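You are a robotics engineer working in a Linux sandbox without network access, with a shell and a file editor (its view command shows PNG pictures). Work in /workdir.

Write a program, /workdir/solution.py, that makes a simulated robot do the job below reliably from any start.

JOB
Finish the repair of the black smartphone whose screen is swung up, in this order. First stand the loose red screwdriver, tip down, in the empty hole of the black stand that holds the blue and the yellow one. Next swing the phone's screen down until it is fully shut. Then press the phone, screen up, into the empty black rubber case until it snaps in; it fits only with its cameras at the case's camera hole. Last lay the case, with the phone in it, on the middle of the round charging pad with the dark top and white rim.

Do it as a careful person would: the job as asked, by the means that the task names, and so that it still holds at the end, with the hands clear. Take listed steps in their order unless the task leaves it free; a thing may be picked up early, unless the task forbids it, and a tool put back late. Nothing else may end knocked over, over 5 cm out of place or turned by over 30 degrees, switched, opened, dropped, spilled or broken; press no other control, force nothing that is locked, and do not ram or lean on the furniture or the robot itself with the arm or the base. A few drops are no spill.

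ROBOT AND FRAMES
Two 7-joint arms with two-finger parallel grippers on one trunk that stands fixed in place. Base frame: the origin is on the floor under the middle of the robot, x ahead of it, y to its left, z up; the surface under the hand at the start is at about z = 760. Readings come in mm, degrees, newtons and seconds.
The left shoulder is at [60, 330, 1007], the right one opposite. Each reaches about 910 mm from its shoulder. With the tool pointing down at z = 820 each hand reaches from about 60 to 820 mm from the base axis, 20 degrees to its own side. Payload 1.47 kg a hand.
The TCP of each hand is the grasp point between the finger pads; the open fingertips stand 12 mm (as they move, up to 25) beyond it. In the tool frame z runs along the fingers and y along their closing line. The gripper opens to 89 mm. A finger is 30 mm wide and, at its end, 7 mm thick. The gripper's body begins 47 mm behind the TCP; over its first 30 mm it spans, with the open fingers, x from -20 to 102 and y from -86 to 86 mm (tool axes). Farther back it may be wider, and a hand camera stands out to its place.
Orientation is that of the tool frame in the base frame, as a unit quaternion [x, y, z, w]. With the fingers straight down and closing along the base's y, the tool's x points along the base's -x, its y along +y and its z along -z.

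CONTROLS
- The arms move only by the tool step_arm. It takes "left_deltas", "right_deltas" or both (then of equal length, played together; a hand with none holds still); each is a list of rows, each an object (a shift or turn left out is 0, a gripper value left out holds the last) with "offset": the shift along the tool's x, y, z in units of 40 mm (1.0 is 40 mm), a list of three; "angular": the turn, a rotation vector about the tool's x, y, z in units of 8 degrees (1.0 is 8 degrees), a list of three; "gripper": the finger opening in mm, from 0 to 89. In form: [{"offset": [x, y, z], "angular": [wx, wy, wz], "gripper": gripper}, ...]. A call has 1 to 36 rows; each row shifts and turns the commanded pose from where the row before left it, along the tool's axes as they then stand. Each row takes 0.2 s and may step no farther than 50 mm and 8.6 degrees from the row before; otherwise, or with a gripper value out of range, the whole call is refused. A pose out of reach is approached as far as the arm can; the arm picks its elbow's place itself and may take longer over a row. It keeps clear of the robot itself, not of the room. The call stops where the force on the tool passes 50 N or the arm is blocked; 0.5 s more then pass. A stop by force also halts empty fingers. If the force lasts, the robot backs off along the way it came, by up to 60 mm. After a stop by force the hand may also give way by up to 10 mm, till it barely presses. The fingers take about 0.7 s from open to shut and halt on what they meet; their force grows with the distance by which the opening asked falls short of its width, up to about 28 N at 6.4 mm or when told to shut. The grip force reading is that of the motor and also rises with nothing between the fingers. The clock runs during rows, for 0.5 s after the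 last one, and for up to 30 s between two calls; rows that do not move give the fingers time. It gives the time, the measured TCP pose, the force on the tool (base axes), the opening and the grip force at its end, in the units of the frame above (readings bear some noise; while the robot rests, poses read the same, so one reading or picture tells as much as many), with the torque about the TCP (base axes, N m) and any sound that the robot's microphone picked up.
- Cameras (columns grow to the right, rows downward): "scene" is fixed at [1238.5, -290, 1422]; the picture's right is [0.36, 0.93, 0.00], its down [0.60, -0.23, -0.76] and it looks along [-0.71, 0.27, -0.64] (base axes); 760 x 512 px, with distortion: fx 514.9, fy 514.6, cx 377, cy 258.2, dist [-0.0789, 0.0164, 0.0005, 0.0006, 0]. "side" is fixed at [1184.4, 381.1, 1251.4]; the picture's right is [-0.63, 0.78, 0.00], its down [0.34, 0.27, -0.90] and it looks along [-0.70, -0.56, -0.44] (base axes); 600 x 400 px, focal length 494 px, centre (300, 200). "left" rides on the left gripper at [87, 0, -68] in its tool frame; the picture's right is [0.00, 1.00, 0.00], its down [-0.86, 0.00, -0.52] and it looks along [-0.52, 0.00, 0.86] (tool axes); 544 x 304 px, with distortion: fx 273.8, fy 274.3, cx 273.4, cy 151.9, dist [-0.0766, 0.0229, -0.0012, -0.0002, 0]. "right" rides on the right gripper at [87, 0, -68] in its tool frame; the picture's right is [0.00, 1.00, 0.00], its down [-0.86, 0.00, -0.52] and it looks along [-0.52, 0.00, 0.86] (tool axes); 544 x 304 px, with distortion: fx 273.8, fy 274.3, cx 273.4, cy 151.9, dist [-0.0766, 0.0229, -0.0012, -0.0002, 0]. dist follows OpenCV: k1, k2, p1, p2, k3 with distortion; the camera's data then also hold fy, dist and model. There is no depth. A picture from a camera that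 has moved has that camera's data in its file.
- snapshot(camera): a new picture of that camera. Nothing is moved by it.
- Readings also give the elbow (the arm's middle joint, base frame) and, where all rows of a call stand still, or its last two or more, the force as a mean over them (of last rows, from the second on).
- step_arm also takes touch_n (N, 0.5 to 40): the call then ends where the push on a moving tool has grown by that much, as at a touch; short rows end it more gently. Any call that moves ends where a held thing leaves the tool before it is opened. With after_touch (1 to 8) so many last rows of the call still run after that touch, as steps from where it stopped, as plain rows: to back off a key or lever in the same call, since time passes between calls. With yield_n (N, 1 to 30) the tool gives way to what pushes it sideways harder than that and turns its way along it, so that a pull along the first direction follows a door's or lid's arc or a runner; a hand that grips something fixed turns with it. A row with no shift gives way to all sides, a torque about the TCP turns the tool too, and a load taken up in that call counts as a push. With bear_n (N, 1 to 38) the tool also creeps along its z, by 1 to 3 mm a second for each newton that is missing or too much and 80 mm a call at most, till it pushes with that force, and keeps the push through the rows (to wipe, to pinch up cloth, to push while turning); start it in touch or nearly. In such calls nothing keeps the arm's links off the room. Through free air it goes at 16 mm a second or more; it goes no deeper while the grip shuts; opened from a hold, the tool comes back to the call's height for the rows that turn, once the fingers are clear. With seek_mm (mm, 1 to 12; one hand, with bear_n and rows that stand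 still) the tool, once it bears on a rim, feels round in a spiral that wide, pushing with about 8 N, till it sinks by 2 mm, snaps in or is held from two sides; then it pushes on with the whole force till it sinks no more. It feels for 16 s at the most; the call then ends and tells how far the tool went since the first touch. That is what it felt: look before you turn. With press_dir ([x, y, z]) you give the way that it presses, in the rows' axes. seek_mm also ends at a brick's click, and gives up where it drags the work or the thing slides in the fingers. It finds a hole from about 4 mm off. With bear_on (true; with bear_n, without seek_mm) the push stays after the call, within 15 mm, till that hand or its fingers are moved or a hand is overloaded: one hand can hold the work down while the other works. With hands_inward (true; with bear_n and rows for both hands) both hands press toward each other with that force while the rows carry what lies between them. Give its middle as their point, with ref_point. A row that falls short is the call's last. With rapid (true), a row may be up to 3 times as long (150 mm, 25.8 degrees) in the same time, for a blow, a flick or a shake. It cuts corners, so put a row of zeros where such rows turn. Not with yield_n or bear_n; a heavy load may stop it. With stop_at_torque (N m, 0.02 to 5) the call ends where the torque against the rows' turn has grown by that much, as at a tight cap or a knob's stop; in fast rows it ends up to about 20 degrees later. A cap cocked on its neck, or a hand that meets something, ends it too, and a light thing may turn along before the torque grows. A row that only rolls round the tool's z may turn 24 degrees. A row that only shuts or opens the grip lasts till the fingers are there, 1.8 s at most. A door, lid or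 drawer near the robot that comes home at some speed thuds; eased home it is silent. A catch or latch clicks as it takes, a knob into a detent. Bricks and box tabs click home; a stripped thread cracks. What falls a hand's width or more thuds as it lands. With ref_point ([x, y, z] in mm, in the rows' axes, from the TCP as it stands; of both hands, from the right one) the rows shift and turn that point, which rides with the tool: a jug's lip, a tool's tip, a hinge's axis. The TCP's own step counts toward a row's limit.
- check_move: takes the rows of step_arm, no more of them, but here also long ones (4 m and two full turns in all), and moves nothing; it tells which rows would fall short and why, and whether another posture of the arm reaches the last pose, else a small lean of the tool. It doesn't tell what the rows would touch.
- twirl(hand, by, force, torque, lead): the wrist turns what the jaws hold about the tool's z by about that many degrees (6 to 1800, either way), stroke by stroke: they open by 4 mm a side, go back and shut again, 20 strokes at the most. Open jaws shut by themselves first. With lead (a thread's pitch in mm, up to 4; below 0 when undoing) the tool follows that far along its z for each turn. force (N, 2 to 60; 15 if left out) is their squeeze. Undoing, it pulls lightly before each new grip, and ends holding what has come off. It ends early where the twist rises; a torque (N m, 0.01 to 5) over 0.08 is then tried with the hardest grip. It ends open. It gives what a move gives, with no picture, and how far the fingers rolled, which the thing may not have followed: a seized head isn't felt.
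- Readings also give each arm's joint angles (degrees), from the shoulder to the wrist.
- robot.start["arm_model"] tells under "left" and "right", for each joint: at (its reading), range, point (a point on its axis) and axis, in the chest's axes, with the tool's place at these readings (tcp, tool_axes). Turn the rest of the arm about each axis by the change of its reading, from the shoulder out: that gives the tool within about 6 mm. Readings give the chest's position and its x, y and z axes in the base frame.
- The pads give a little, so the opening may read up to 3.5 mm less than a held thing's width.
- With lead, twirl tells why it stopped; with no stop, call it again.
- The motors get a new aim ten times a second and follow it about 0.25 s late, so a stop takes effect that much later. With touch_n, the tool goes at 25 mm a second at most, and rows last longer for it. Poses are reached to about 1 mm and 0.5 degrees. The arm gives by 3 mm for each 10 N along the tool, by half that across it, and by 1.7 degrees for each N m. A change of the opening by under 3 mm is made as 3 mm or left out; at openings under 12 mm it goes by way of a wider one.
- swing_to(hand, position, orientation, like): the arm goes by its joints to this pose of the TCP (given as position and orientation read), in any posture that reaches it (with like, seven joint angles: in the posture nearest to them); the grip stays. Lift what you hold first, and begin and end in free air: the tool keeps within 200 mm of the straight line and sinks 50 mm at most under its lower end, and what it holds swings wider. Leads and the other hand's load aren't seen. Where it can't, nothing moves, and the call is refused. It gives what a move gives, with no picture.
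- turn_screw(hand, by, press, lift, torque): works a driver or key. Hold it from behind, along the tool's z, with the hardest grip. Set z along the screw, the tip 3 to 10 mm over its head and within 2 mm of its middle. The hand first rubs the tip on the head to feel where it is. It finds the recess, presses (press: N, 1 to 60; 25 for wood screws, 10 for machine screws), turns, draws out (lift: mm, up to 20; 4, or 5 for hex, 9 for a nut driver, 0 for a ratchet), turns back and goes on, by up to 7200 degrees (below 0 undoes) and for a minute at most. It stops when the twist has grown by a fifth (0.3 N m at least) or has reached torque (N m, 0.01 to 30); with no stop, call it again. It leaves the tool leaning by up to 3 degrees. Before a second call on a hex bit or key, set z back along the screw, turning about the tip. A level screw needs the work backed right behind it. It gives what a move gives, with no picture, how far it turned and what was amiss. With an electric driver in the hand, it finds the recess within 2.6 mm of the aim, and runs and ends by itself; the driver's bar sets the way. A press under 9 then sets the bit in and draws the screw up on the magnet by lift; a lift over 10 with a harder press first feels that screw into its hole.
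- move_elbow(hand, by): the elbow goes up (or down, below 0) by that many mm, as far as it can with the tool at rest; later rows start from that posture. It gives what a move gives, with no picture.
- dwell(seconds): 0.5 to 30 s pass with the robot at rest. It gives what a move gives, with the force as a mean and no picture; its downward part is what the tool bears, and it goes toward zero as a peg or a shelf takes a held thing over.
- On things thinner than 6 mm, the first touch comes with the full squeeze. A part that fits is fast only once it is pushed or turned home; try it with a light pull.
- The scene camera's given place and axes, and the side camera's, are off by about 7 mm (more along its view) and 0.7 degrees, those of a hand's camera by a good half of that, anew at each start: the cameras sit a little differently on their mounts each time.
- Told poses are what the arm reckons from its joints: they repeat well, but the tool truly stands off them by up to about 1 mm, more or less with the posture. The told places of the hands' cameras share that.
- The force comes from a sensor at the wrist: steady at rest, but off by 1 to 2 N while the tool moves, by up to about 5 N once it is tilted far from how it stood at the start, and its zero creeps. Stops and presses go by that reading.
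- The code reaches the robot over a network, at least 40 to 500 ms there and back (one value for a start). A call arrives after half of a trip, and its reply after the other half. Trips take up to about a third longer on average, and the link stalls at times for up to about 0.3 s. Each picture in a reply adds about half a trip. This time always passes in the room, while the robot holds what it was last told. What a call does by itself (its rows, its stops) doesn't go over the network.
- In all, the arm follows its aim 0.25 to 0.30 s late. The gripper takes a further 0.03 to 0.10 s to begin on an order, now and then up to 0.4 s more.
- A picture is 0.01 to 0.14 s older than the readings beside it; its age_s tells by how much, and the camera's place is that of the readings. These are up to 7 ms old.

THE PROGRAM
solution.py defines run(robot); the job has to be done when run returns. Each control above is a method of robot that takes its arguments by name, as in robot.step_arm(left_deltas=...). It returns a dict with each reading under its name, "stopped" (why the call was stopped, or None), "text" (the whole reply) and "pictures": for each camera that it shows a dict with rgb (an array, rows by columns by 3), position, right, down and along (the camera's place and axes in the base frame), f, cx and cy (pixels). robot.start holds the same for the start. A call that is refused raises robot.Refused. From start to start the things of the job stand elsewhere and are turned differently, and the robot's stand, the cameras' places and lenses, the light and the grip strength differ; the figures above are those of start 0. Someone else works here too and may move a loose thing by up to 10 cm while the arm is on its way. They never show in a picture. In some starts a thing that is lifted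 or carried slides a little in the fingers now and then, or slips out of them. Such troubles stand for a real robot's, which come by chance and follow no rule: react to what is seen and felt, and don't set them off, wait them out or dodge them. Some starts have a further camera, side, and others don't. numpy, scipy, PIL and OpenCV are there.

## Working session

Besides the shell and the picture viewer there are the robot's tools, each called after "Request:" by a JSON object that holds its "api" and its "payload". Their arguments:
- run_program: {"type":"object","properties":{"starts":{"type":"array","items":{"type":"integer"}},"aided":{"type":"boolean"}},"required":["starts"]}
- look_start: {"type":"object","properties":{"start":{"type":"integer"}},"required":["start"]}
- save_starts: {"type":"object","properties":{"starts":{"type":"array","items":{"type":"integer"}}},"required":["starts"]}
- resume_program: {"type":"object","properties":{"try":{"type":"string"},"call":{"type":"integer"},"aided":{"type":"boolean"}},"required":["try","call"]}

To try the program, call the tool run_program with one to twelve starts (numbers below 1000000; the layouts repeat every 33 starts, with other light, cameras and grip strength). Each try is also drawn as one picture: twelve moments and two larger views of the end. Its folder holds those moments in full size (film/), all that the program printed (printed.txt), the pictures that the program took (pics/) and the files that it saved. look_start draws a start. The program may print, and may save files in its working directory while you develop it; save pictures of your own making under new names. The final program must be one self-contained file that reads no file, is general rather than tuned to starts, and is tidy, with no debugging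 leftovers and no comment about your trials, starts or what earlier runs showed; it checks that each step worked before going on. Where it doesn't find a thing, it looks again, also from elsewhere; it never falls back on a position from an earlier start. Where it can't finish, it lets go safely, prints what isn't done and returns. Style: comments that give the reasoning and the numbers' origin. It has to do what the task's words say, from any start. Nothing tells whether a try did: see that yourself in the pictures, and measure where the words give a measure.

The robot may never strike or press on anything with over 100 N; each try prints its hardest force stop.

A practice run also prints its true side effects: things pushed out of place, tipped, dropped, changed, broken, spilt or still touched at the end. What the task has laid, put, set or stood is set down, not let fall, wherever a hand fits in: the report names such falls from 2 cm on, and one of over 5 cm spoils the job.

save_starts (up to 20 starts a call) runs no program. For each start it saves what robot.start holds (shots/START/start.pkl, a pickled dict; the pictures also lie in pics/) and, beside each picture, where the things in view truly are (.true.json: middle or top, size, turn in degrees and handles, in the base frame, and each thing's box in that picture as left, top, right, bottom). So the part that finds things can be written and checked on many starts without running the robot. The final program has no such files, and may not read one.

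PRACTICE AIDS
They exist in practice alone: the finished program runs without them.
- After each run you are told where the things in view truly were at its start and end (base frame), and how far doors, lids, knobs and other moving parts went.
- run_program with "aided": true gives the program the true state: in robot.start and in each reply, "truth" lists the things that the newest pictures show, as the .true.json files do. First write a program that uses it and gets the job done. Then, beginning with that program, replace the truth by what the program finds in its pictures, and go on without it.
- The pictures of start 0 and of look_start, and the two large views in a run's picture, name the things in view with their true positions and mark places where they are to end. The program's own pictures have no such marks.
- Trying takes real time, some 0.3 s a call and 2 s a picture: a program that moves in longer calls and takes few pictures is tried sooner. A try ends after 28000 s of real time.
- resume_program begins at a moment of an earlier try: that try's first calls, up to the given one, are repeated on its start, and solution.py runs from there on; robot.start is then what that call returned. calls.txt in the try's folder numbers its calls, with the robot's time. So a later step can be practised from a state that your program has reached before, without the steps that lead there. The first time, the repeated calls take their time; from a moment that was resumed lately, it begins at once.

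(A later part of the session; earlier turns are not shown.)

```bash
cd /workdir; ls; ls runs | tail -8; cat lg.sh; ./lg.sh 023_start10 023_start13
```

```text
__pycache__
dev
lg.sh
mk.sh
old
pics
runs
sheet.py
shots
solution.py
src
start0
t.sh
up.py
v
018_start21
019_start15
020_start0
021_start0
022_start0
022_start2
023_start10
023_start13
#!/bin/bash
# condensed log of runs
for r in "$@"; do echo "== $r"; grep -v -E "guess|refused|posture|sockets|close_in|heard|recognise|screen touch" runs/$r/log.txt | sed -E 's/  +/ /g; s/\[ /[/g; s/ \]/]/g; s/(watch|peek|rise|seek|top|pressed|inserted|down|slid|laid|pad) [a-z ]+ \[[^]]*\] yaw [-0-9.]+/\1/' | cut -c1-150 | head -${N:-40}; done
== 023_start10
t59 #37 watch ERR [-0.7 -1.7 -3.4] -1.4 tilt 90/5 0.89 [-1.1 0.6 -1.7]
t68 #41 watch ERR [-1.4 1.7 -0.8] -168.9 tilt 4/84 0.71 [-0.6 -0.5 1.3]
t72 #44 inserted ERR [-3.1 2.2 -0.1] -151.3 tilt 0/90 [0.2 -0.8 21.9] 1.0
t72 #44 !! Trying to stand the red screwdriver in its hole: the screwdriver didn't go into the hole.
t121 #70 watch ERR [-1.8 -2.3 -2.9] -0.8 tilt 90/3 1.0 [-0.2 0.3 -1.5]
t130 #74 watch ERR [-0.8 1. -1.7] -150.9 tilt 1/89 0.6 [0.4 -0.7 1.]
t135 #77 inserted ERR [-1.3 1.8 -1.6] -117.7 tilt 2/90 [1.1 -0.4 20.4] 1.0
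t135 #77 !! Trying to stand the red screwdriver in its hole: the screwdriver didn't go into the hole.
t183 #103 watch ERR [-0.9 -1.9 -1.9] -0.3 tilt 90/3 1.0 [-0.4 -0.1 -1.]
t193 #107 watch ERR [-0.1 1.6 -1.3] -157.5 tilt 0/90 0.42 [0.5 -0.4 0.9]
t193 #107 !! Trying to stand the red screwdriver in its hole: the screwdriver has shifted in the fingers.
t236 #130 !! Trying to stand the red screwdriver in its hole: the red screwdriver is not where it was.
t238 #131 !! Not done: stand the red screwdriver in its hole; shut the phone's screen; press the phone into its case; lay the case on the charging pad
t240 #132 end, real 269 s
== 023_start13
t72 #37 watch ERR [2.8 -0.9 0.1] -0.1 tilt 90/1 1.0 [-0.2 -0.4 -0.1]
t82 #41 watch ERR [1.4 -2.1 -1.3] 170.1 tilt 0/87 0.26 [0.1 0.5 -0.6]
t82 #41 !! Trying to stand the red screwdriver in its hole: the screwdriver has shifted in the fingers.
t140 #67 watch ERR [2.3 -0.6 1.] -0.6 tilt 90/-1 0.87 [0. -0.6 0.6]
t150 #71 watch ERR [1. 0.2 -1.3] -139.1 tilt 1/89 0.59 [0.7 0.6 -0.7]
t156 #74 inserted ERR [1.1 -0.1 -0.9] -124.4 tilt 2/89 [-0.4 -0.9 3.1] 0.0
t176 #82 !! Trying to stand the red screwdriver in its hole: the screwdriver isn't in the stand.
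t306 #154 !! Trying to stand the red screwdriver in its hole: the red screwdriver is nowhere to be seen.
t435 #216 !! Trying to stand the red screwdriver in its hole: the red screwdriver is nowhere to be seen.
t435 #216 !! Not done: stand the red screwdriver in its hole; shut the phone's screen; press the phone into its case; lay the case on the charging pad
t440 #217 end, real 458 s
```

```bash
cd /workdir; cat src/m0.py
```

```text
import itertools

import cv2
import numpy as np
from scipy import ndimage
from scipy.optimize import least_squares
from scipy.sparse.csgraph import connected_components
from scipy.spatial.distance import cdist
from scipy.spatial.transform import Rotation

UP = np.array([0.0, 0.0, 1.0])
TABLE = 760.0
CRUISE = TABLE + 195
HIGH = TABLE + 300
CAMERA_AT = np.array([87.0, 0.0, -68.0])
CAMERA_LEAN = 31.2
SIDE = {"left": 1, "right": -1}


class Trouble(Exception):
    """A step can't go on as planned."""


def unit(v):
    return np.asarray(v, float) / np.linalg.norm(v)
def turn(axis, degrees):
    return Rotation.from_rotvec(unit(axis) * degrees, degrees=True).as_matrix()
def heading(degrees):
    return np.array([np.cos(np.radians(degrees)), np.sin(np.radians(degrees)), 0.0])
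def bearing(v):
    return float(np.degrees(np.arctan2(v[1], v[0])))
def wrap(degrees):
    return (degrees + 180) % 360 - 180
def apart(a, b):
    return float(np.linalg.norm(np.subtract(a[:2], b[:2])))
def tool(yaw, pitch=0.0):
    """camera side toward heading(yaw)"""
    return turn(UP, yaw) @ np.diag([1.0, -1.0, -1.0]) @ turn([0, 1, 0], pitch)
def fingertip(opening):
    return float(np.interp(opening, [0, 12, 30, 50, 72, 80, 89], [23.8, 24.8, 24.5, 22.4, 17.6, 15.2, 11.6]))


class Pose:
    def __init__(self, p, R):
        self.p, self.R = np.array(p, float), R
    @property
    def yaw(self):
        return bearing(self.R[:, 0])
    def point(self, local):
        return self.p + np.asarray(local, float) @ self.R.T
    def local(self, points):
        return (np.asarray(points, float) - self.p) @ self.R
    def __mul__(self, other):
        return Pose(self.point(other.p), self.R @ other.R)
    def inverse(self):
        return Pose(-self.p @ self.R, self.R.T)
    def __add__(self, shift):
        return Pose(self.p + shift, self.R)
    def at_height(self, z):
        return self + (z - self.p[2]) * UP
    def at_least(self, z):
        return self.at_height(max(z, self.p[2]))


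def swing_and_roll(a, b):
    axis = np.cross(a.R[:, 2], b.R[:, 2])
    swing = axis / (np.linalg.norm(axis) + 1e-12) * np.degrees(np.arctan2(np.linalg.norm(axis), a.R[:, 2] @ b.R[:, 2]))
    rest = (Rotation.from_rotvec(swing, degrees=True).as_matrix() @ a.R).T @ b.R
    return swing, bearing(rest[:, 0])

def path(start, poses, laps, step, angle):
    line = [start]
    for b, lap in zip(poses, laps):
        a = line[-1]
        swing, roll = swing_and_roll(a, b)
        roll += 360 * lap
        n = int(max(np.linalg.norm(b.p - a.p) / step, np.hypot(np.linalg.norm(swing), roll) / angle)) + 1
        line += [Pose(a.p + (b.p - a.p) * t, Rotation.from_rotvec(swing * t, degrees=True).as_matrix() @ a.R @ turn(UP, roll * t))
                 for t in np.arange(1, n + 1) / n]
    return line

def to_rows(line):
    return [{"offset": (a.local(b.p) / 40).tolist(),
             "angular": (Rotation.from_matrix(a.R.T @ b.R).as_rotvec(degrees=True) / 8).tolist()}
            for a, b in zip(line, line[1:])]


class Hand:
    def __init__(self, robot, name, readings):
        self.robot, self.name, self.readings = robot, name, readings
        self.shoulder = np.array([60.0, 330.0 * SIDE[name], 1007.0])
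        self.mount = np.zeros(6)
        self.sounds = []
        self.load = None
        self.grip_pose = None
        self.load_width = 0.0

    def read(self, key):
        return np.array(self.readings[self.name + "_" + key], float)
    @property
    def pose(self):
        return Pose(self.read("position"), Rotation.from_quat(self.read("orientation")).as_matrix())
    @property
    def opening(self):
        return float(self.read("grip_width"))

    def take(self, reply):
        self.readings.update(reply)
        if reply.get("heard"):
            self.sounds.append(str(reply["heard"]))
        return reply.get("stopped")
    def heard(self, *words):
        return any(word in sound for sound in self.sounds for word in words)

    def send(self, rows, **options):
        for i in range(0, len(rows), 36):
            stopped = self.take(self.robot.step_arm(**{self.name + "_deltas": rows[i:i + 36]}, **options))
            if stopped:
                return stopped
        return None

    def plan(self, poses):
        wrist = -SIDE[self.name] * self.read("joint angles")[6]
        ways = [(0.0, wrist, [])]
        for a, b in zip([self.pose] + poses, poses):
            change = swing_and_roll(a, b)[1] + wrap(bearing(b.p - self.shoulder) - bearing(a.p - self.shoulder))
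            turning = np.trace(a.R.T @ b.R) < 2.97
            ways = [(max(worst, abs(w + change + 360 * k), 100) + 20 * abs(k), w + change + 360 * k, laps + [k])
                    for worst, w, laps in ways for k in ((0, -1, 1) if turning else (0,)) if abs(w + change + 360 * k) < 215]
        for _, _, laps in sorted(ways)[:3]:
            rows = to_rows(path(self.pose, poses, laps, 400, 60))
            if not any("short" in key for key in self.robot.check_move(**{self.name + "_deltas": rows})):
                return laps
        return None

    @property
    def holds(self):
        return self.load is not None and abs(self.opening - self.load_width) < 4

    def check_load(self):
        if self.load and not self.holds:
            raise Trouble(f"the {self.load.name} slipped out of the fingers")

    def rise(self, height):
        for _ in range(2):
            if self.pose.p[2] < height - 5:
                self.send(to_rows(path(self.pose, [self.pose.at_height(height)], [0], 45, 8)))

    def go(self, *poses, laps=None, step=45, angle=8):
        laps = laps or [0] * len(poses)
        stopped = self.send(to_rows(path(self.pose, poses, laps, step, angle)))
        self.check_load()
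        if stopped and "held thing" not in stopped:
            raise Trouble(f"the {self.name} arm was {stopped}")
        if np.linalg.norm(self.pose.p - poses[-1].p) > 3:
            self.send(to_rows(path(self.pose, poses[-1:], [0], step, angle)))
        if np.linalg.norm(self.pose.p - poses[-1].p) > 5:
            raise Trouble(f"the {self.name} arm fell short")

    def swing(self, goal):
        upright = abs(self.read("joint angles")[4]) < 75 and self.pose.R[2, 2] < -0.8
        height = CRUISE if upright else HIGH
        self.rise(height)
        goal, outward = goal.at_least(height), bearing(goal.p - self.shoulder)
        like = [-SIDE[self.name] * outward, 10, 0, 110, 0, 60, -SIDE[self.name] * wrap(outward - goal.yaw)]
        try:
            stopped = self.take(self.robot.swing_to(hand=self.name, position=goal.p.tolist(), like=like,
                                                    orientation=Rotation.from_matrix(goal.R).as_quat().tolist()))
        except self.robot.Refused:
            return False
        return not stopped

    def travel(self, goal, *then):
        if not self.swing(goal):
            return False
        if then or np.linalg.norm(self.pose.p - goal.p) > 5:
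            if not self.plan([goal, *then]):
                return False
            self.go(goal)
        return True

    def carry(self, *poses, then=(), step=30, angle=7):
        laps = self.plan([*poses, *then])
        if not laps:
            raise Trouble(f"the {self.name} arm can't carry the {self.load.name} there")
        self.go(*poses, laps=laps, step=step, angle=angle)

    def park(self):
        spot = Pose([350, 450 * SIDE[self.name], HIGH + 30], tool(0))
        if np.linalg.norm(self.pose.p - spot.p) > 20:
            self.swing(spot)

    def settle(self, goal):
        for _ in range(4):
            now = self.pose
            twist = Rotation.from_matrix(now.R.T @ goal.R).as_rotvec(degrees=True)
            if apart(goal.p, now.p) < 0.25 and np.linalg.norm(twist) < 0.2:
                break
            self.send([{"offset": (0.6 * now.local(goal.p) / 40).tolist(), "angular": (0.6 * twist / 8).tolist()}])

    def touch(self, goal, force=3.0, step=2.0):
        stopped = self.send(to_rows(path(self.pose, [goal], [0], step, 2)), touch_n=force)
        self.check_load()
        return bool(stopped)

    def press_until(self, *sounds):
        for force in (12, 24, 32, 38):
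            if not self.heard(*sounds):
                self.send([{}] * 6, bear_n=force)
        return self.heard(*sounds)

    def set_opening(self, opening):
        self.load = None
        self.send([{"gripper": opening}])

    def grasp(self, model, pose, carry_height):
        self.send([{"gripper": 0}])
        if not model.width - 4 < self.opening < model.width + 2:
            raise Trouble(f"the fingers shut to {self.opening:.0f} mm, not on the {model.name}")
        self.load, self.load_width, self.grip_pose = model, self.opening, self.pose.inverse() * pose
        self.taken_at, self.carry_height = self.pose, carry_height

    def release(self):
        self.set_opening(min(self.opening + (14 if self.opening < 30 else 7), 89))

    def put_back(self):
        self.carry(self.pose.at_least(self.carry_height), self.taken_at.at_height(self.carry_height), self.taken_at + 20 * UP)
        self.touch(self.taken_at + -2 * UP)

    def look(self, past_load=True):
        reply = self.robot.snapshot(camera=self.name)
        self.take(reply)
        view = View(reply["pictures"][self.name], self.mount, self.pose, self.opening)
        if self.load and past_load:
            view.hide(self.grip_pose.point(self.load.hull))
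        return view

    def look_at(self, point, yaw, pitch):
        R = tool(yaw, pitch)
        along, camera = R @ turn([0, 1, 0], -CAMERA_LEAN) @ UP, R @ CAMERA_AT
        pose = Pose(point - camera + along * (CRUISE + camera[2] - point[2]) / along[2], R)
        return self.look() if self.travel(pose) else None
```

```bash
cd /workdir; cat src/v0.py src/v1.py
```

```text
class View:
    def __init__(self, picture, mount, tool_pose=None, opening=0.0):
        self.rgb = np.asarray(picture["rgb"], np.float32)
        self.told_place = np.array(picture["position"], float)
        self.told_axes = np.array([picture["right"], picture["down"], picture["along"]], float).T
        self.focal = np.array([picture["f"], picture.get("fy", picture["f"])])
        self.centre = np.array([picture["cx"], picture["cy"]])
        self.dist = picture.get("dist", [0] * 5)
        self.mount, self.tool_pose = mount, tool_pose
        self.clear = np.ones(self.rgb.shape[:2], np.uint8)
        if tool_pose is not None:
            for side in (-1, 1):
                self.hide([(x, side * (opening / 2 + y), fingertip(opening) + z) for x in (-17, 17)
                           for y, z in ((-2, 2), (9, 2), (-2, -45), (13, -18), (26, -45))])
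    def hide(self, corners):
        outline = self.pixels(self.tool_pose.point(corners))[0]
        cv2.fillConvexPoly(self.clear, cv2.convexHull(outline.round().astype(np.int32)), 0)
    @property
    def place(self):
        return self.told_place + self.told_axes @ self.mount[:3]
    @property
    def axes(self):
        return self.told_axes @ Rotation.from_rotvec(self.mount[3:], degrees=True).as_matrix()
    def pixels(self, points):
        local = (np.asarray(points) - self.place) @ self.axes
        depth = np.maximum(local[..., 2], 1.0)
        x, y = np.clip(local[..., 0] / depth, -1.4, 1.4), np.clip(local[..., 1] / depth, -1.4, 1.4)
        k1, k2, p1, p2, k3 = self.dist
        r2 = x * x + y * y
        radial = 1 + r2 * (k1 + r2 * (k2 + r2 * k3))
        bent = np.stack([x * radial + 2 * p1 * x * y + p2 * (r2 + 2 * x * x),
                         y * radial + 2 * p2 * x * y + p1 * (r2 + 2 * y * y)], -1)
        return bent * self.focal + self.centre, depth
    def sample(self, pixels, image=None):
        pixels = np.asarray(pixels, np.float32)
        seen = cv2.remap(self.clear[:-1, :-1], pixels, None, cv2.INTER_NEAREST) > 0
        return cv2.remap(self.rgb if image is None else image, pixels, None, cv2.INTER_LINEAR, borderMode=cv2.BORDER_REPLICATE), seen
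    def colours(self, points, image=None):
        return self.sample(self.pixels(points)[0], image)

def grid(centre, half, step, z):
    x, y = (np.arange(-h, h + step / 2, step) + c for c, h in zip(centre, np.broadcast_to(half, 2)))
    return np.stack(np.meshgrid(x, y, [z], indexing="ij"), -1)[:, :, 0]

def calibrate(views):
    mount = views[0].mount
    plane = grid(np.mean([v.place for v in views], axis=0), 450, 1.3, TABLE + 4)
    flats = []
    for view in views:
        colour, seen = view.colours(plane)
        grey = np.log(colour.sum(2) + 40)
        grey -= cv2.GaussianBlur(grey, None, 5)
        seen &= np.linalg.norm(plane - view.place, axis=2) < 600
        flats.append((np.clip(128 + 150 * grey, 0, 255).astype(np.uint8), cv2.erode(seen.astype(np.uint8), np.ones((17, 17)))))
    pairs = []
    for (a, (flat_a, seen_a)), (b, (flat_b, seen_b)) in itertools.combinations(zip(views, flats), 2):
        here = cv2.goodFeaturesToTrack(flat_a, 250, 0.05, 8, mask=seen_a & seen_b, blockSize=7)
        if here is None or np.linalg.norm(a.place - b.place) < 40:
            continue
        there = cv2.calcOpticalFlowPyrLK(flat_a, flat_b, here, None, winSize=(15, 15), maxLevel=2)[0]
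        back = cv2.calcOpticalFlowPyrLK(flat_b, flat_a, there, None, winSize=(15, 15), maxLevel=2)[0]
        good = (np.linalg.norm(back - here, axis=2)[:, 0] < 0.3) & (np.linalg.norm(there - here, axis=2)[:, 0] < 15)
        rays = [(plane[0, 0] + 1.3 * np.c_[spots[good, 0, ::-1], np.zeros(good.sum())] - v.place) @ v.axes
                for v, spots in ((a, here), (b, there))]
        pairs.append((a, b, *rays))
    def misses(guess):
        mount[:] = guess
        gaps = [guess / [4, 4, 4, 0.4, 0.4, 0.4] * 0.5]
        for a, b, ray_a, ray_b in pairs:
            across = np.cross(ray_a @ a.axes.T, ray_b @ b.axes.T)
            gaps.append(across @ (b.place - a.place) / np.linalg.norm(across, axis=1))
        return np.concatenate(gaps)
    for scale in (2.0, 0.4):
        mount[:] = least_squares(misses, mount.copy(), loss="cauchy", f_scale=scale, x_scale=[4, 4, 4, 0.4, 0.4, 0.4]).x

def top_view(views, plane):
    colours, weights = [], []
    for view in views:
        colour, seen = view.colours(plane)
        ray = view.place - plane
        reach = np.linalg.norm(ray, axis=2)
        colours.append(colour)
        weights.append(seen * (ray[..., 2] / reach) ** 4 / reach + 1e-12)
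    colours, weights = np.array(colours), np.array(weights)
    order = np.argsort(colours.sum(3), axis=0)
    below = np.cumsum(np.take_along_axis(weights, order, 0), axis=0)
    middle = np.take_along_axis(order, (below < below[-1] / 2).sum(0, keepdims=True), 0)
    return np.take_along_axis(colours, middle[..., None], 0)[0], below[-1] > 1e-8

def ramp(value, low, high):
    return np.clip((value - low) / (high - low), 0, 1)
def unblack(c):
    return 2 * c.max(-1) - c.min(-1)
def dark(c):
    return ramp(np.log(unblack(c) + 1), np.log(125), np.log(48))
def light(c):
    return ramp(np.log(c.min(-1) + 1), np.log(45), np.log(190))
def red(c):
    return ramp(redness(c) / (c[..., 0] + c[..., 1] + 20), 0.1, 0.4) * (c[..., 0] > c[..., 2])
def blue(c):
    return ramp((c[..., 2] - c[..., :2].max(-1)) / (c[..., 2] + c[..., 1] + 20), 0.1, 0.25)
def yellow(c):
    return ramp((c[..., :2].min(-1) - c[..., 2]) / (c[..., 2] + c[..., 1] + 20), 0.38, 0.55)
def brightness(c):
    return c.max(-1)
def redness(c):
    return c[..., 0] - 2 * c[..., 1] + c[..., 2]

class Box:
    def __init__(self, x0, x1, y0, y1, radius=0.0):
        self.middle = np.array([x0 + x1, y0 + y1]) / 2
        self.core = np.abs([x1 - x0, y1 - y0]) / 2 - radius
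        self.radius = radius
    def distance(self, points):
        q = np.abs(points[..., :2] - self.middle) - self.core
        return np.linalg.norm(np.maximum(q, 0), axis=-1) + np.minimum(q.max(-1), 0) - self.radius
    def rim(self, low, high, inward=False):
        angles = np.arange(7.5, 360, 15) if self.core.any() else np.arange(2.5, 360, 5)
        normals = [heading(a)[:2] for a in angles]
        spots = [np.sign(n) * self.core + n * self.radius for n in normals]
        for axis, side in itertools.product((0, 1), (-1, 1)):
            n, along = np.eye(2)[axis] * side, np.eye(2)[1 - axis]
            for s in np.linspace(-1, 1, int(self.core[1 - axis] / 1.3)):
                normals.append(n)
                spots.append(n * (self.core + self.radius) + along * self.core * s)
        return edges(np.array(spots) + self.middle, np.array(normals) * (-1 if inward else 1), low, high)

def edges(spots, normals, low, high):
    return np.c_[spots, np.broadcast_to(low, len(spots)), np.broadcast_to(high, len(spots)), normals]

LYING = np.array([20, 20, 0.02, 0.02, 0.02, 20, 1])
class Model:
    def __init__(self, name, tests, outline, tone, enough, turns=360, tall=None, size=(0, 0, 0), slack=LYING):
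        self.name, self.tests, self.outline, self.tone = name, tests, outline, tone
        self.enough, self.turns, self.tall = enough, turns, tall
        self.width, self.slack = size[1], slack
        self.hull = (np.array(list(itertools.product((-1, 1), (-1, 1), (0, 2)))) * size / 2)

INSIDE, AROUND = (-99, -1), (2, 8)
CASE_BOX, CASE_HOLE = Box(-76, 76, -39, 39, 14), Box(42, 67, -33, -7.5, 6)
PHONE_BOX = Box(-73, 73, -36, 36, 11.5)
PLATES = [Box(-66, -51, 4, 29), Box(-38, -25, -29, -13), Box(46, 69, -29, -4)]
HANDLE = Box(-33, 55, -5.5, 5.5, 2)
STAND_BOX = Box(-45, 45, -22, 22, 5)
SOCKETS = (-28.5, 0.0, 28.5)
PAD_TOP = Box(-39.5, 39.5, -39.5, 39.5, 39.5)

CASE = Model("case", [(dark, 5, CASE_BOX, (-12, -2), AROUND), (dark, 5, CASE_BOX, INSIDE, AROUND), (dark, 2, CASE_HOLE, (1.5, 6), (-99, -3))],
             np.r_[CASE_BOX.rim(1.5, 9), CASE_HOLE.rim(0.5, 1.3, inward=True)], unblack, 0.4)
SHUT_PHONE = Model("shut phone", [(dark, 5, PHONE_BOX, (-12, -3), AROUND), (dark, 5, PHONE_BOX, INSIDE, AROUND)],
                   PHONE_BOX.rim(7, 7), unblack, 0.3, turns=180, size=(146, 72, 8))
CASED_PHONE = Model("phone in its case", CASE.tests[:2], CASE_BOX.rim(1.5, 9), unblack, 0.3, turns=180, size=(152, 78, 10))
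OPEN_PHONE = Model("open phone", [(light, 5, plate, INSIDE, (1, 4)) for plate in PLATES]
                   + [(light, 5, PHONE_BOX, (-2, 0.5), AROUND), (dark, 5, PHONE_BOX, (-7, -3), (-1.5, 0.5))],
                   np.concatenate([plate.rim(5, 5, inward=True) for plate in PLATES] + [Box(-71, 71, -34, 34, 10).rim(6, 6)]), brightness, 0.15,
                   tall=(Box(-73, 73, -46, -35), 80))
def driver_outline():
    along = np.arange(-22, 54, 2.5)
    radius = np.interp(along, [-23, 0, 15, 38, 55], [6, 6, 5, 5, 5.8])
    sides = [edges(np.c_[along, side * radius], np.tile([0, side], (len(along), 1)), 6, 6) for side in (-1, 1)]
    ends = [edges(np.c_[[x] * 5, np.linspace(-1, 1, 5)], np.tile([np.sign(x), 0], (5, 1)), 6 - r, 6 + r) for x, r in ((-33, 2.5), (55, 5))]
    return np.concatenate(sides + ends)
DRIVER = Model("red screwdriver", [(red, 6, HANDLE, INSIDE, AROUND), (red, 6, Box(35, 55, -5, 5), INSIDE, AROUND), (red, 6, Box(-33, -13, -5, 5), INSIDE, AROUND),
                                   (light, 6, Box(-54, -35, -2.5, 2.5), INSIDE, (1, 5))],
               driver_outline(), lambda c: -redness(c), 0.35, size=(110, 12, 12), slack=np.array([20, 20, 4, 0.02, 3, 20, 1]))
STAND = Model("driver stand", [(dark, 4, STAND_BOX, INSIDE, AROUND), (dark, 4, STAND_BOX, (-5, -1), (1, 5))]
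              + [(colour, 80, Box(-36, 36, -8, 8, 8), (-99, 0), (30, 40), 0.03) for colour in (blue, yellow)],
              STAND_BOX.rim(0.5, 4), unblack, 0.4, turns=180,
              tall=(Box(-40, 40, -11.5, 11.5), 41))
PAD = Model("charging pad", [(light, 10, PAD_TOP, (1, 6), (-8, -2)), (light, 10, PAD_TOP, (1, 6), (-35, -8)), (light, 10, PAD_TOP, (1, 6), (10, 16))],
            PAD_TOP.rim(10, 10), lambda c: c.min(-1), 0.28, turns=1)
PAD_RIM = Model("charging pad", [], Box(-45, 45, -45, 45, 45).rim(3, 9), lambda c: -c.min(-1), 0, turns=1)

def search(model, views, centre, half, step=2.0, count=3):
    plane = grid(centre, np.add(half, 90), step, TABLE)
    tops = {z: top_view(views, plane + z * UP) for z in {test[1] for test in model.tests}}
    maps = [np.where(tops[z][1], shade(tops[z][0]), 0.3 * (shade in (dark, light))).astype(np.float32) for shade, z, *_ in model.tests]
    spots = grid((0, 0), step * (88 // step), step, 0)
    yaws, scores = np.arange(0, model.turns, 4), []
    for yaw in yaws:
        product = 1.0
        for shades, test in zip(maps, model.tests):
            box, bands, cap = test[2], test[3:5], (test[5:] or (1,))[0]
            d = box.distance(spots @ turn(UP, yaw))
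            more, less = (ramp(d - inner, -step / 2, step / 2) - ramp(d - outer, -step / 2, step / 2) for inner, outer in bands)
            product = product * np.clip(cv2.filter2D(shades, -1, (more / more.sum() - less / less.sum()).astype(np.float32)) / cap, 0.01, 1)
        scores.append(product)
    best, which = np.max(scores, 0) ** (1 / len(maps)), np.argmax(scores, 0)
    best[(np.abs(plane[..., :2] - centre[:2]) > half).any(-1)] = -1
    found = []
    for _ in range(count):
        at = np.unravel_index(best.argmax(), best.shape)
        found.append((float(best[at]), Pose(plane[at], turn(UP, yaws[which[at]]))))
        best[np.linalg.norm(plane - plane[at], axis=2) < 50] = -1
    return found

def fit(model, views, pose, slack=LYING, reaches=(5, 3, 1.5, 1.5)):
    moved = np.zeros(7)
    spots, low, high = model.outline[:, :2], model.outline[:, 2], model.outline[:, 3]
    normals = np.c_[model.outline[:, 4:], np.zeros(len(spots))]
    tones = [model.tone(cv2.GaussianBlur(v.rgb, None, 0.7)) for v in views]
    for reach in reaches:
        offsets, rows, gaps, strengths = np.linspace(-reach, reach, 41), [], [], []
        for view, tone in zip(views, tones):
            eye = pose.local(view.place)
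            facing = ((eye[:2] - spots) * normals[:, :2]).sum(1) > 0
            points = np.c_[spots, np.where(facing, low, high)]
            ray = points - eye
            pixel = np.linalg.norm(ray, axis=1) / view.focal[0]
            lines = points[:, None] + normals[:, None] * (offsets + moved[6] * pixel[:, None])[..., None]
            values, seen = view.colours(pose.point(lines), tone)
            slope = ndimage.gaussian_filter1d(values, 2.0, axis=1, order=1, mode="nearest") / (offsets[1] - offsets[0])
            peak = (slope * (1 - 0.5 * (offsets / reach) ** 2)).argmax(1)
            steepest = slope[np.arange(len(peak)), peak]
            weight = np.maximum(slope - 0.5 * steepest[:, None], 1e-9) * (np.abs(np.arange(41) - peak[:, None]) <= 10)
            pull = normals - np.outer((normals * ray).sum(1) / ray[:, 2], UP)
            use = seen.all(1)
            if model.tall:
                box, top = model.tall
                climb = np.linspace(0, 1, 12)[:, None] * (top - points[:, 2]) / ray[:, 2]
                use &= (points[:, 2] > top) | (box.distance(points + climb[..., None] * ray) > 0).all(0)
            rows.append(np.c_[pull, np.radians(np.cross(points, pull)), pixel][use])
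            gaps.append((weight @ offsets / weight.sum(1))[use])
            strengths.append((steepest * pixel)[use])
        rows, gaps, sharp = np.concatenate(rows), np.concatenate(gaps), ramp(np.concatenate(strengths), 2, 8)
        change = np.zeros(7)
        for _ in range(6):
            weight = sharp / (1 + ((gaps - rows @ change) / (reach / 4)) ** 2)
            change = np.linalg.solve(rows.T * weight @ rows + np.diag(slack ** -2.0), rows.T * weight @ gaps - moved / slack ** 2)
        moved += change
        pose = pose * Pose(change[:3], Rotation.from_rotvec(change[3:6], degrees=True).as_matrix())
    DBG.update(swell=moved[6],res=gaps-rows@change,rows=rows,sharp=sharp)
    return pose, float(np.sum(sharp * (np.abs(gaps - rows @ change) < 0.8)) / max(len(gaps), 20))
DBG={}
```

```bash
cd /workdir; cat src/j0.py src/j1.py
```

```text
def like(model, pose, before):
    """Of a symmetric thing's two poses, the one nearer to how it lay before."""
    flipped = model.turns == 180 and abs(wrap(pose.yaw - before.yaw)) > 90
    return Pose(pose.p, pose.R @ turn(UP, 180 * flipped))

def recognise(model, views, near, half):
    score, pose = search(model, views, near.p, half, count=1)[0]
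    pose, support = fit(model, views, like(model, pose, near), model.slack)
    note('recognise', model, pose, len(views), round(score, 2), round(support, 2))
    return pose if score * support >= model.enough else None


class Bench:
    def __init__(self, robot):
        readings = dict(robot.start)
        self.hands = [Hand(robot, name, readings) for name in SIDE]
        self.views = [View(robot.start["pictures"][hand.name], hand.mount, hand.pose, hand.opening) for hand in self.hands]
        self.poses = {}
        self.close_views = []

    def survey(self, shift=(0, 0), twist=0):
        for hand in self.hands:
            if shift[0] or shift[1]:
                self.make_room(hand)
            side = SIDE[hand.name]
            for x, y, z, yaw, pitch in ((420, 220, 25, -90, 0), (490, 200, 25, -15, 25), (400, 200, 25, 20, 10), (440, 200, -40, 90, 0)):
                if hand.travel(Pose([x + shift[0], (y + shift[1]) * side, HIGH + z], tool((yaw + twist) * side, pitch))):
                    self.views.append(hand.look())
            calibrate([view for view in self.views if view.mount is hand.mount])
            hand.park()

    def make_room(self, hand):
        for other in self.hands:
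            if other is not hand:
                other.park()

    def hands_near(self, point):
        return sorted(self.hands, key=lambda hand: apart(point, hand.shoulder))

    def look_closely(self, point):
        for hand in self.hands_near(point):
            self.make_room(hand)
            outward, views = bearing(point - hand.shoulder), []
            first = 1 if wrap(hand.pose.yaw - outward) > 0 else -1
            for yaw, pitch in ((60, 20), (-60, 20), (0, 10), (130, 0), (-130, 0)):
                view = hand.look_at(point, outward + first * yaw, pitch) if len(views) < 2 else None
                views += [view] if view else []
            if len(views) == 2:
                return views
        return []

    def inspect(self, model, guess):
        for _ in range(2):
            self.close_views = self.look_closely(guess.p)
            if not self.close_views:
                return None
            pose = recognise(model, self.close_views, guess, 115)
            if pose is None or apart(pose.p, guess.p) < 40:
                break
            guess = pose
        return pose

    def guesses(self, model):
        stale = model in self.poses
        if stale:
            yield self.poses[model]
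        for shift, twist in [(None, None)] * (not stale) + [((60, -70), 35), ((-40, 80), -35)]:
            if shift:
                self.views = []
                self.survey(shift, twist)
            ranked = []
            for score, pose in search(model, self.views, np.array([540, 0]), (300, 700), 2.5):
                views = sorted(self.views, key=lambda view: apart(view.place, pose.p))[:4]
                ranked.append((score * fit(model, views, pose, model.slack)[1], pose))
                note('guess', model, pose, round(score, 2), round(ranked[-1][0], 2))
            yield from (pose for rank, pose in sorted(ranked, key=lambda entry: -entry[0]) if rank > model.enough / 3)

    def find(self, model):
        for guess in self.guesses(model):
            pose = self.inspect(model, guess)
            if pose:
                self.poses[model] = like(model, pose, self.poses.get(model, pose))
                return self.poses[model]
        raise Trouble(f"the {model.name} is nowhere to be seen")

    def choose(self, point, options):
        for hand in self.hands_near(point):
            self.make_room(hand)
            for option, poses in options:
                if hand.travel(*poses):
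                    return hand, option
        raise Trouble("neither arm reaches")

    def close_in(self, hand, model, hover):
        for _ in range(3):
            before, view = self.poses[model], hand.look()
            pose, support = fit(model, [view], before)
            note('close_in', model, pose, round(support, 2))
            if support < 0.6 or apart(pose.p, before.p) > 6:
                raise Trouble(f"the {model.name} is not where it was")
            self.poses[model] = pose
            if apart(pose.p, before.p) < 2.5:
                return pose
            hand.go(hover(pose))
        raise Trouble(f"the {model.name} doesn't lie still")



DRIVER_TIP = np.array([-55.0, 0.0, 6.0])
SOCKET_FLOOR, SOCKET_TOP = TABLE + 4, TABLE + 42

def socket_colours(bench):
    stand = bench.find(STAND)
    sockets = [stand.point([x, 0, 0]) for x in SOCKETS]
    colours = []
    for socket in sockets:
        seen = [view.colours(grid(socket, 3, 1.0, TABLE + 62))[0] for view in bench.close_views]
        colours.append({shade: float(np.mean(shade(np.array(seen)))) for shade in (red, blue, yellow)})
    note('sockets', STAND, stand, [[round(v, 2) for v in c.values()] for c in colours])
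    empty = int(np.argmin([c[blue] + c[yellow] for c in colours]))
    sides = [stand.yaw + a for a in ((180, 155, 205, 135, 225), (90, -90), (0, -25, 25, -45, 45))[empty]]
    return sockets[empty], sides, colours[empty][red] > 0.5

def driver_grip(driver, lean):
    R = tool(driver.yaw + 180, lean)
    p = driver.point(DRIVER_TIP + [80 + 1.3 * (30 - lean), 0, 0]) - R @ [-10, 0, 20]
    lowest = np.radians(lean)
    return Pose(p, R).at_height(driver.point([25, 0, 0])[2] + 24.8 * np.cos(lowest) + 15 * np.sin(lowest) + 0.3)

def driver_upright(grip_pose, socket, side, tip_height):
    axis = grip_pose.R[:, 0]
    R = tool(side, np.degrees(np.arctan2(axis[0], -axis[2])))
    return Pose(np.r_[socket[:2], tip_height] - R @ grip_pose.point(DRIVER_TIP), R)

def driver_in_hand(hand, guess):
    view = hand.look(past_load=False)
    pose, support = fit(DRIVER, [view], hand.pose * guess, np.array([8, 0.5, 3, 0.02, 10, 0.5, 0.5]), (12, 8, 5, 3, 1.5, 1.5))
    note('watch', DRIVER, pose, round(support, 2), (guess.inverse() * hand.pose.inverse() * pose).p)
    if support < 0.5:
        raise Trouble("the screwdriver has shifted in the fingers")
    return hand.pose.inverse() * pose

def stand_driver(bench):
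    socket, sides, standing = socket_colours(bench)
    if standing:
        return
    driver = bench.find(DRIVER)
    options = []
    for lean, side in itertools.product((30, 20), sides):
        grip = driver_grip(driver, lean)
        over, home = (driver_upright(grip.inverse() * driver, socket, side, z) for z in (TABLE + 110, SOCKET_FLOOR))
        options.append(((lean, side), [grip + 60 * UP, grip, grip.at_height(over.p[2]), over, home, home + -70 * home.R[:, 2]]))
    hand, (lean, side) = bench.choose((driver.p + socket) / 2, options)
    hand.set_opening(35)
    bench.close_in(hand, DRIVER, lambda pose: driver_grip(pose, lean) + 60 * UP)
    hand.go(driver_grip(bench.poses[DRIVER], lean) + 20 * UP)
    driver = bench.close_in(hand, DRIVER, lambda pose: driver_grip(pose, lean) + 20 * UP)
    grip = driver_grip(driver, lean)
    hand.touch(grip.at_height(grip.p[2] - (driver.p[2] - TABLE) - 1), 3)
    hand.grasp(DRIVER, driver + (hand.pose.p[2] - grip.p[2]) * UP, CRUISE)
    seen = driver_in_hand(hand, hand.grip_pose)
    bias = seen.inverse() * hand.grip_pose
    hand.go(grip + 30 * UP, step=10)

    over = driver_upright(hand.grip_pose, socket, side, TABLE + 110)
    hand.carry(hand.pose.at_least(over.p[2]), over, over + -50 * UP, then=[over + -106 * UP])
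    hand.grip_pose = driver_in_hand(hand, seen) * bias
    hand.go(driver_upright(hand.grip_pose, socket, side, SOCKET_TOP + 8))
    hand.touch(driver_upright(hand.grip_pose, socket, side, SOCKET_FLOOR - 3), 3, step=3)
    driver = hand.pose * hand.grip_pose
    view = hand.look(past_load=False)
    neck = red(view.colours(driver.point(grid((-27, 0), (3, 2), 1.0, 6)))[0]).mean()
    note('inserted', DRIVER, driver, driver.point(DRIVER_TIP) - socket, neck)
    if driver.point(DRIVER_TIP)[2] > SOCKET_FLOOR + 12 or neck > 0.3:
        raise Trouble("the screwdriver didn't go into the hole")
    hand.release()
    hand.go(hand.pose + -70 * hand.pose.R[:, 2], step=20)
    bench.poses[DRIVER] = Pose(socket, np.eye(3))
    if not socket_colours(bench)[2]:
        raise Trouble("the screwdriver isn't in the stand")


def shut_screen(bench):
    def arc(phone, flip):
        R = tool(phone.yaw + flip)
        angles = np.radians([125, 125, *range(115, 14, -10)])
        spots = [(0, -45 + 58 * np.cos(a), 8 + 58 * np.sin(a)) for a in angles]
        spots = [(0, 0, 105), (*spots[0][:2], 105), *spots[1:], (0, 29, 18)]
        return [Pose(phone.point(spot) + fingertip(0) * UP, R) for spot in spots]

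    phone = bench.find(OPEN_PHONE)
    hand, flip = bench.choose(phone.p, [(flip, arc(phone, flip)[::4]) for flip in (0, 180)])
    hand.set_opening(0)
    phone = bench.close_in(hand, OPEN_PHONE, lambda pose: arc(pose, flip)[0])
    hand.sounds.clear()
    poses = arc(phone, flip)
    hand.go(*poses[1:3], step=20)
    hand.go(*poses[3:], step=7)
    bench.poses[SHUT_PHONE] = phone
    hand.touch(poses[-1] + -14 * UP)
    note('screen touch', None, None, hand.pose.p[2] - fingertip(0) - TABLE)
    latched = hand.press_until("click")
    note('screen pressed', None, None, hand.pose.p[2] - fingertip(0) - TABLE, hand.sounds, hand.read('force'))
    hand.go(hand.pose + 60 * UP)
    if not latched:
        raise Trouble("the screen didn't click shut")
```

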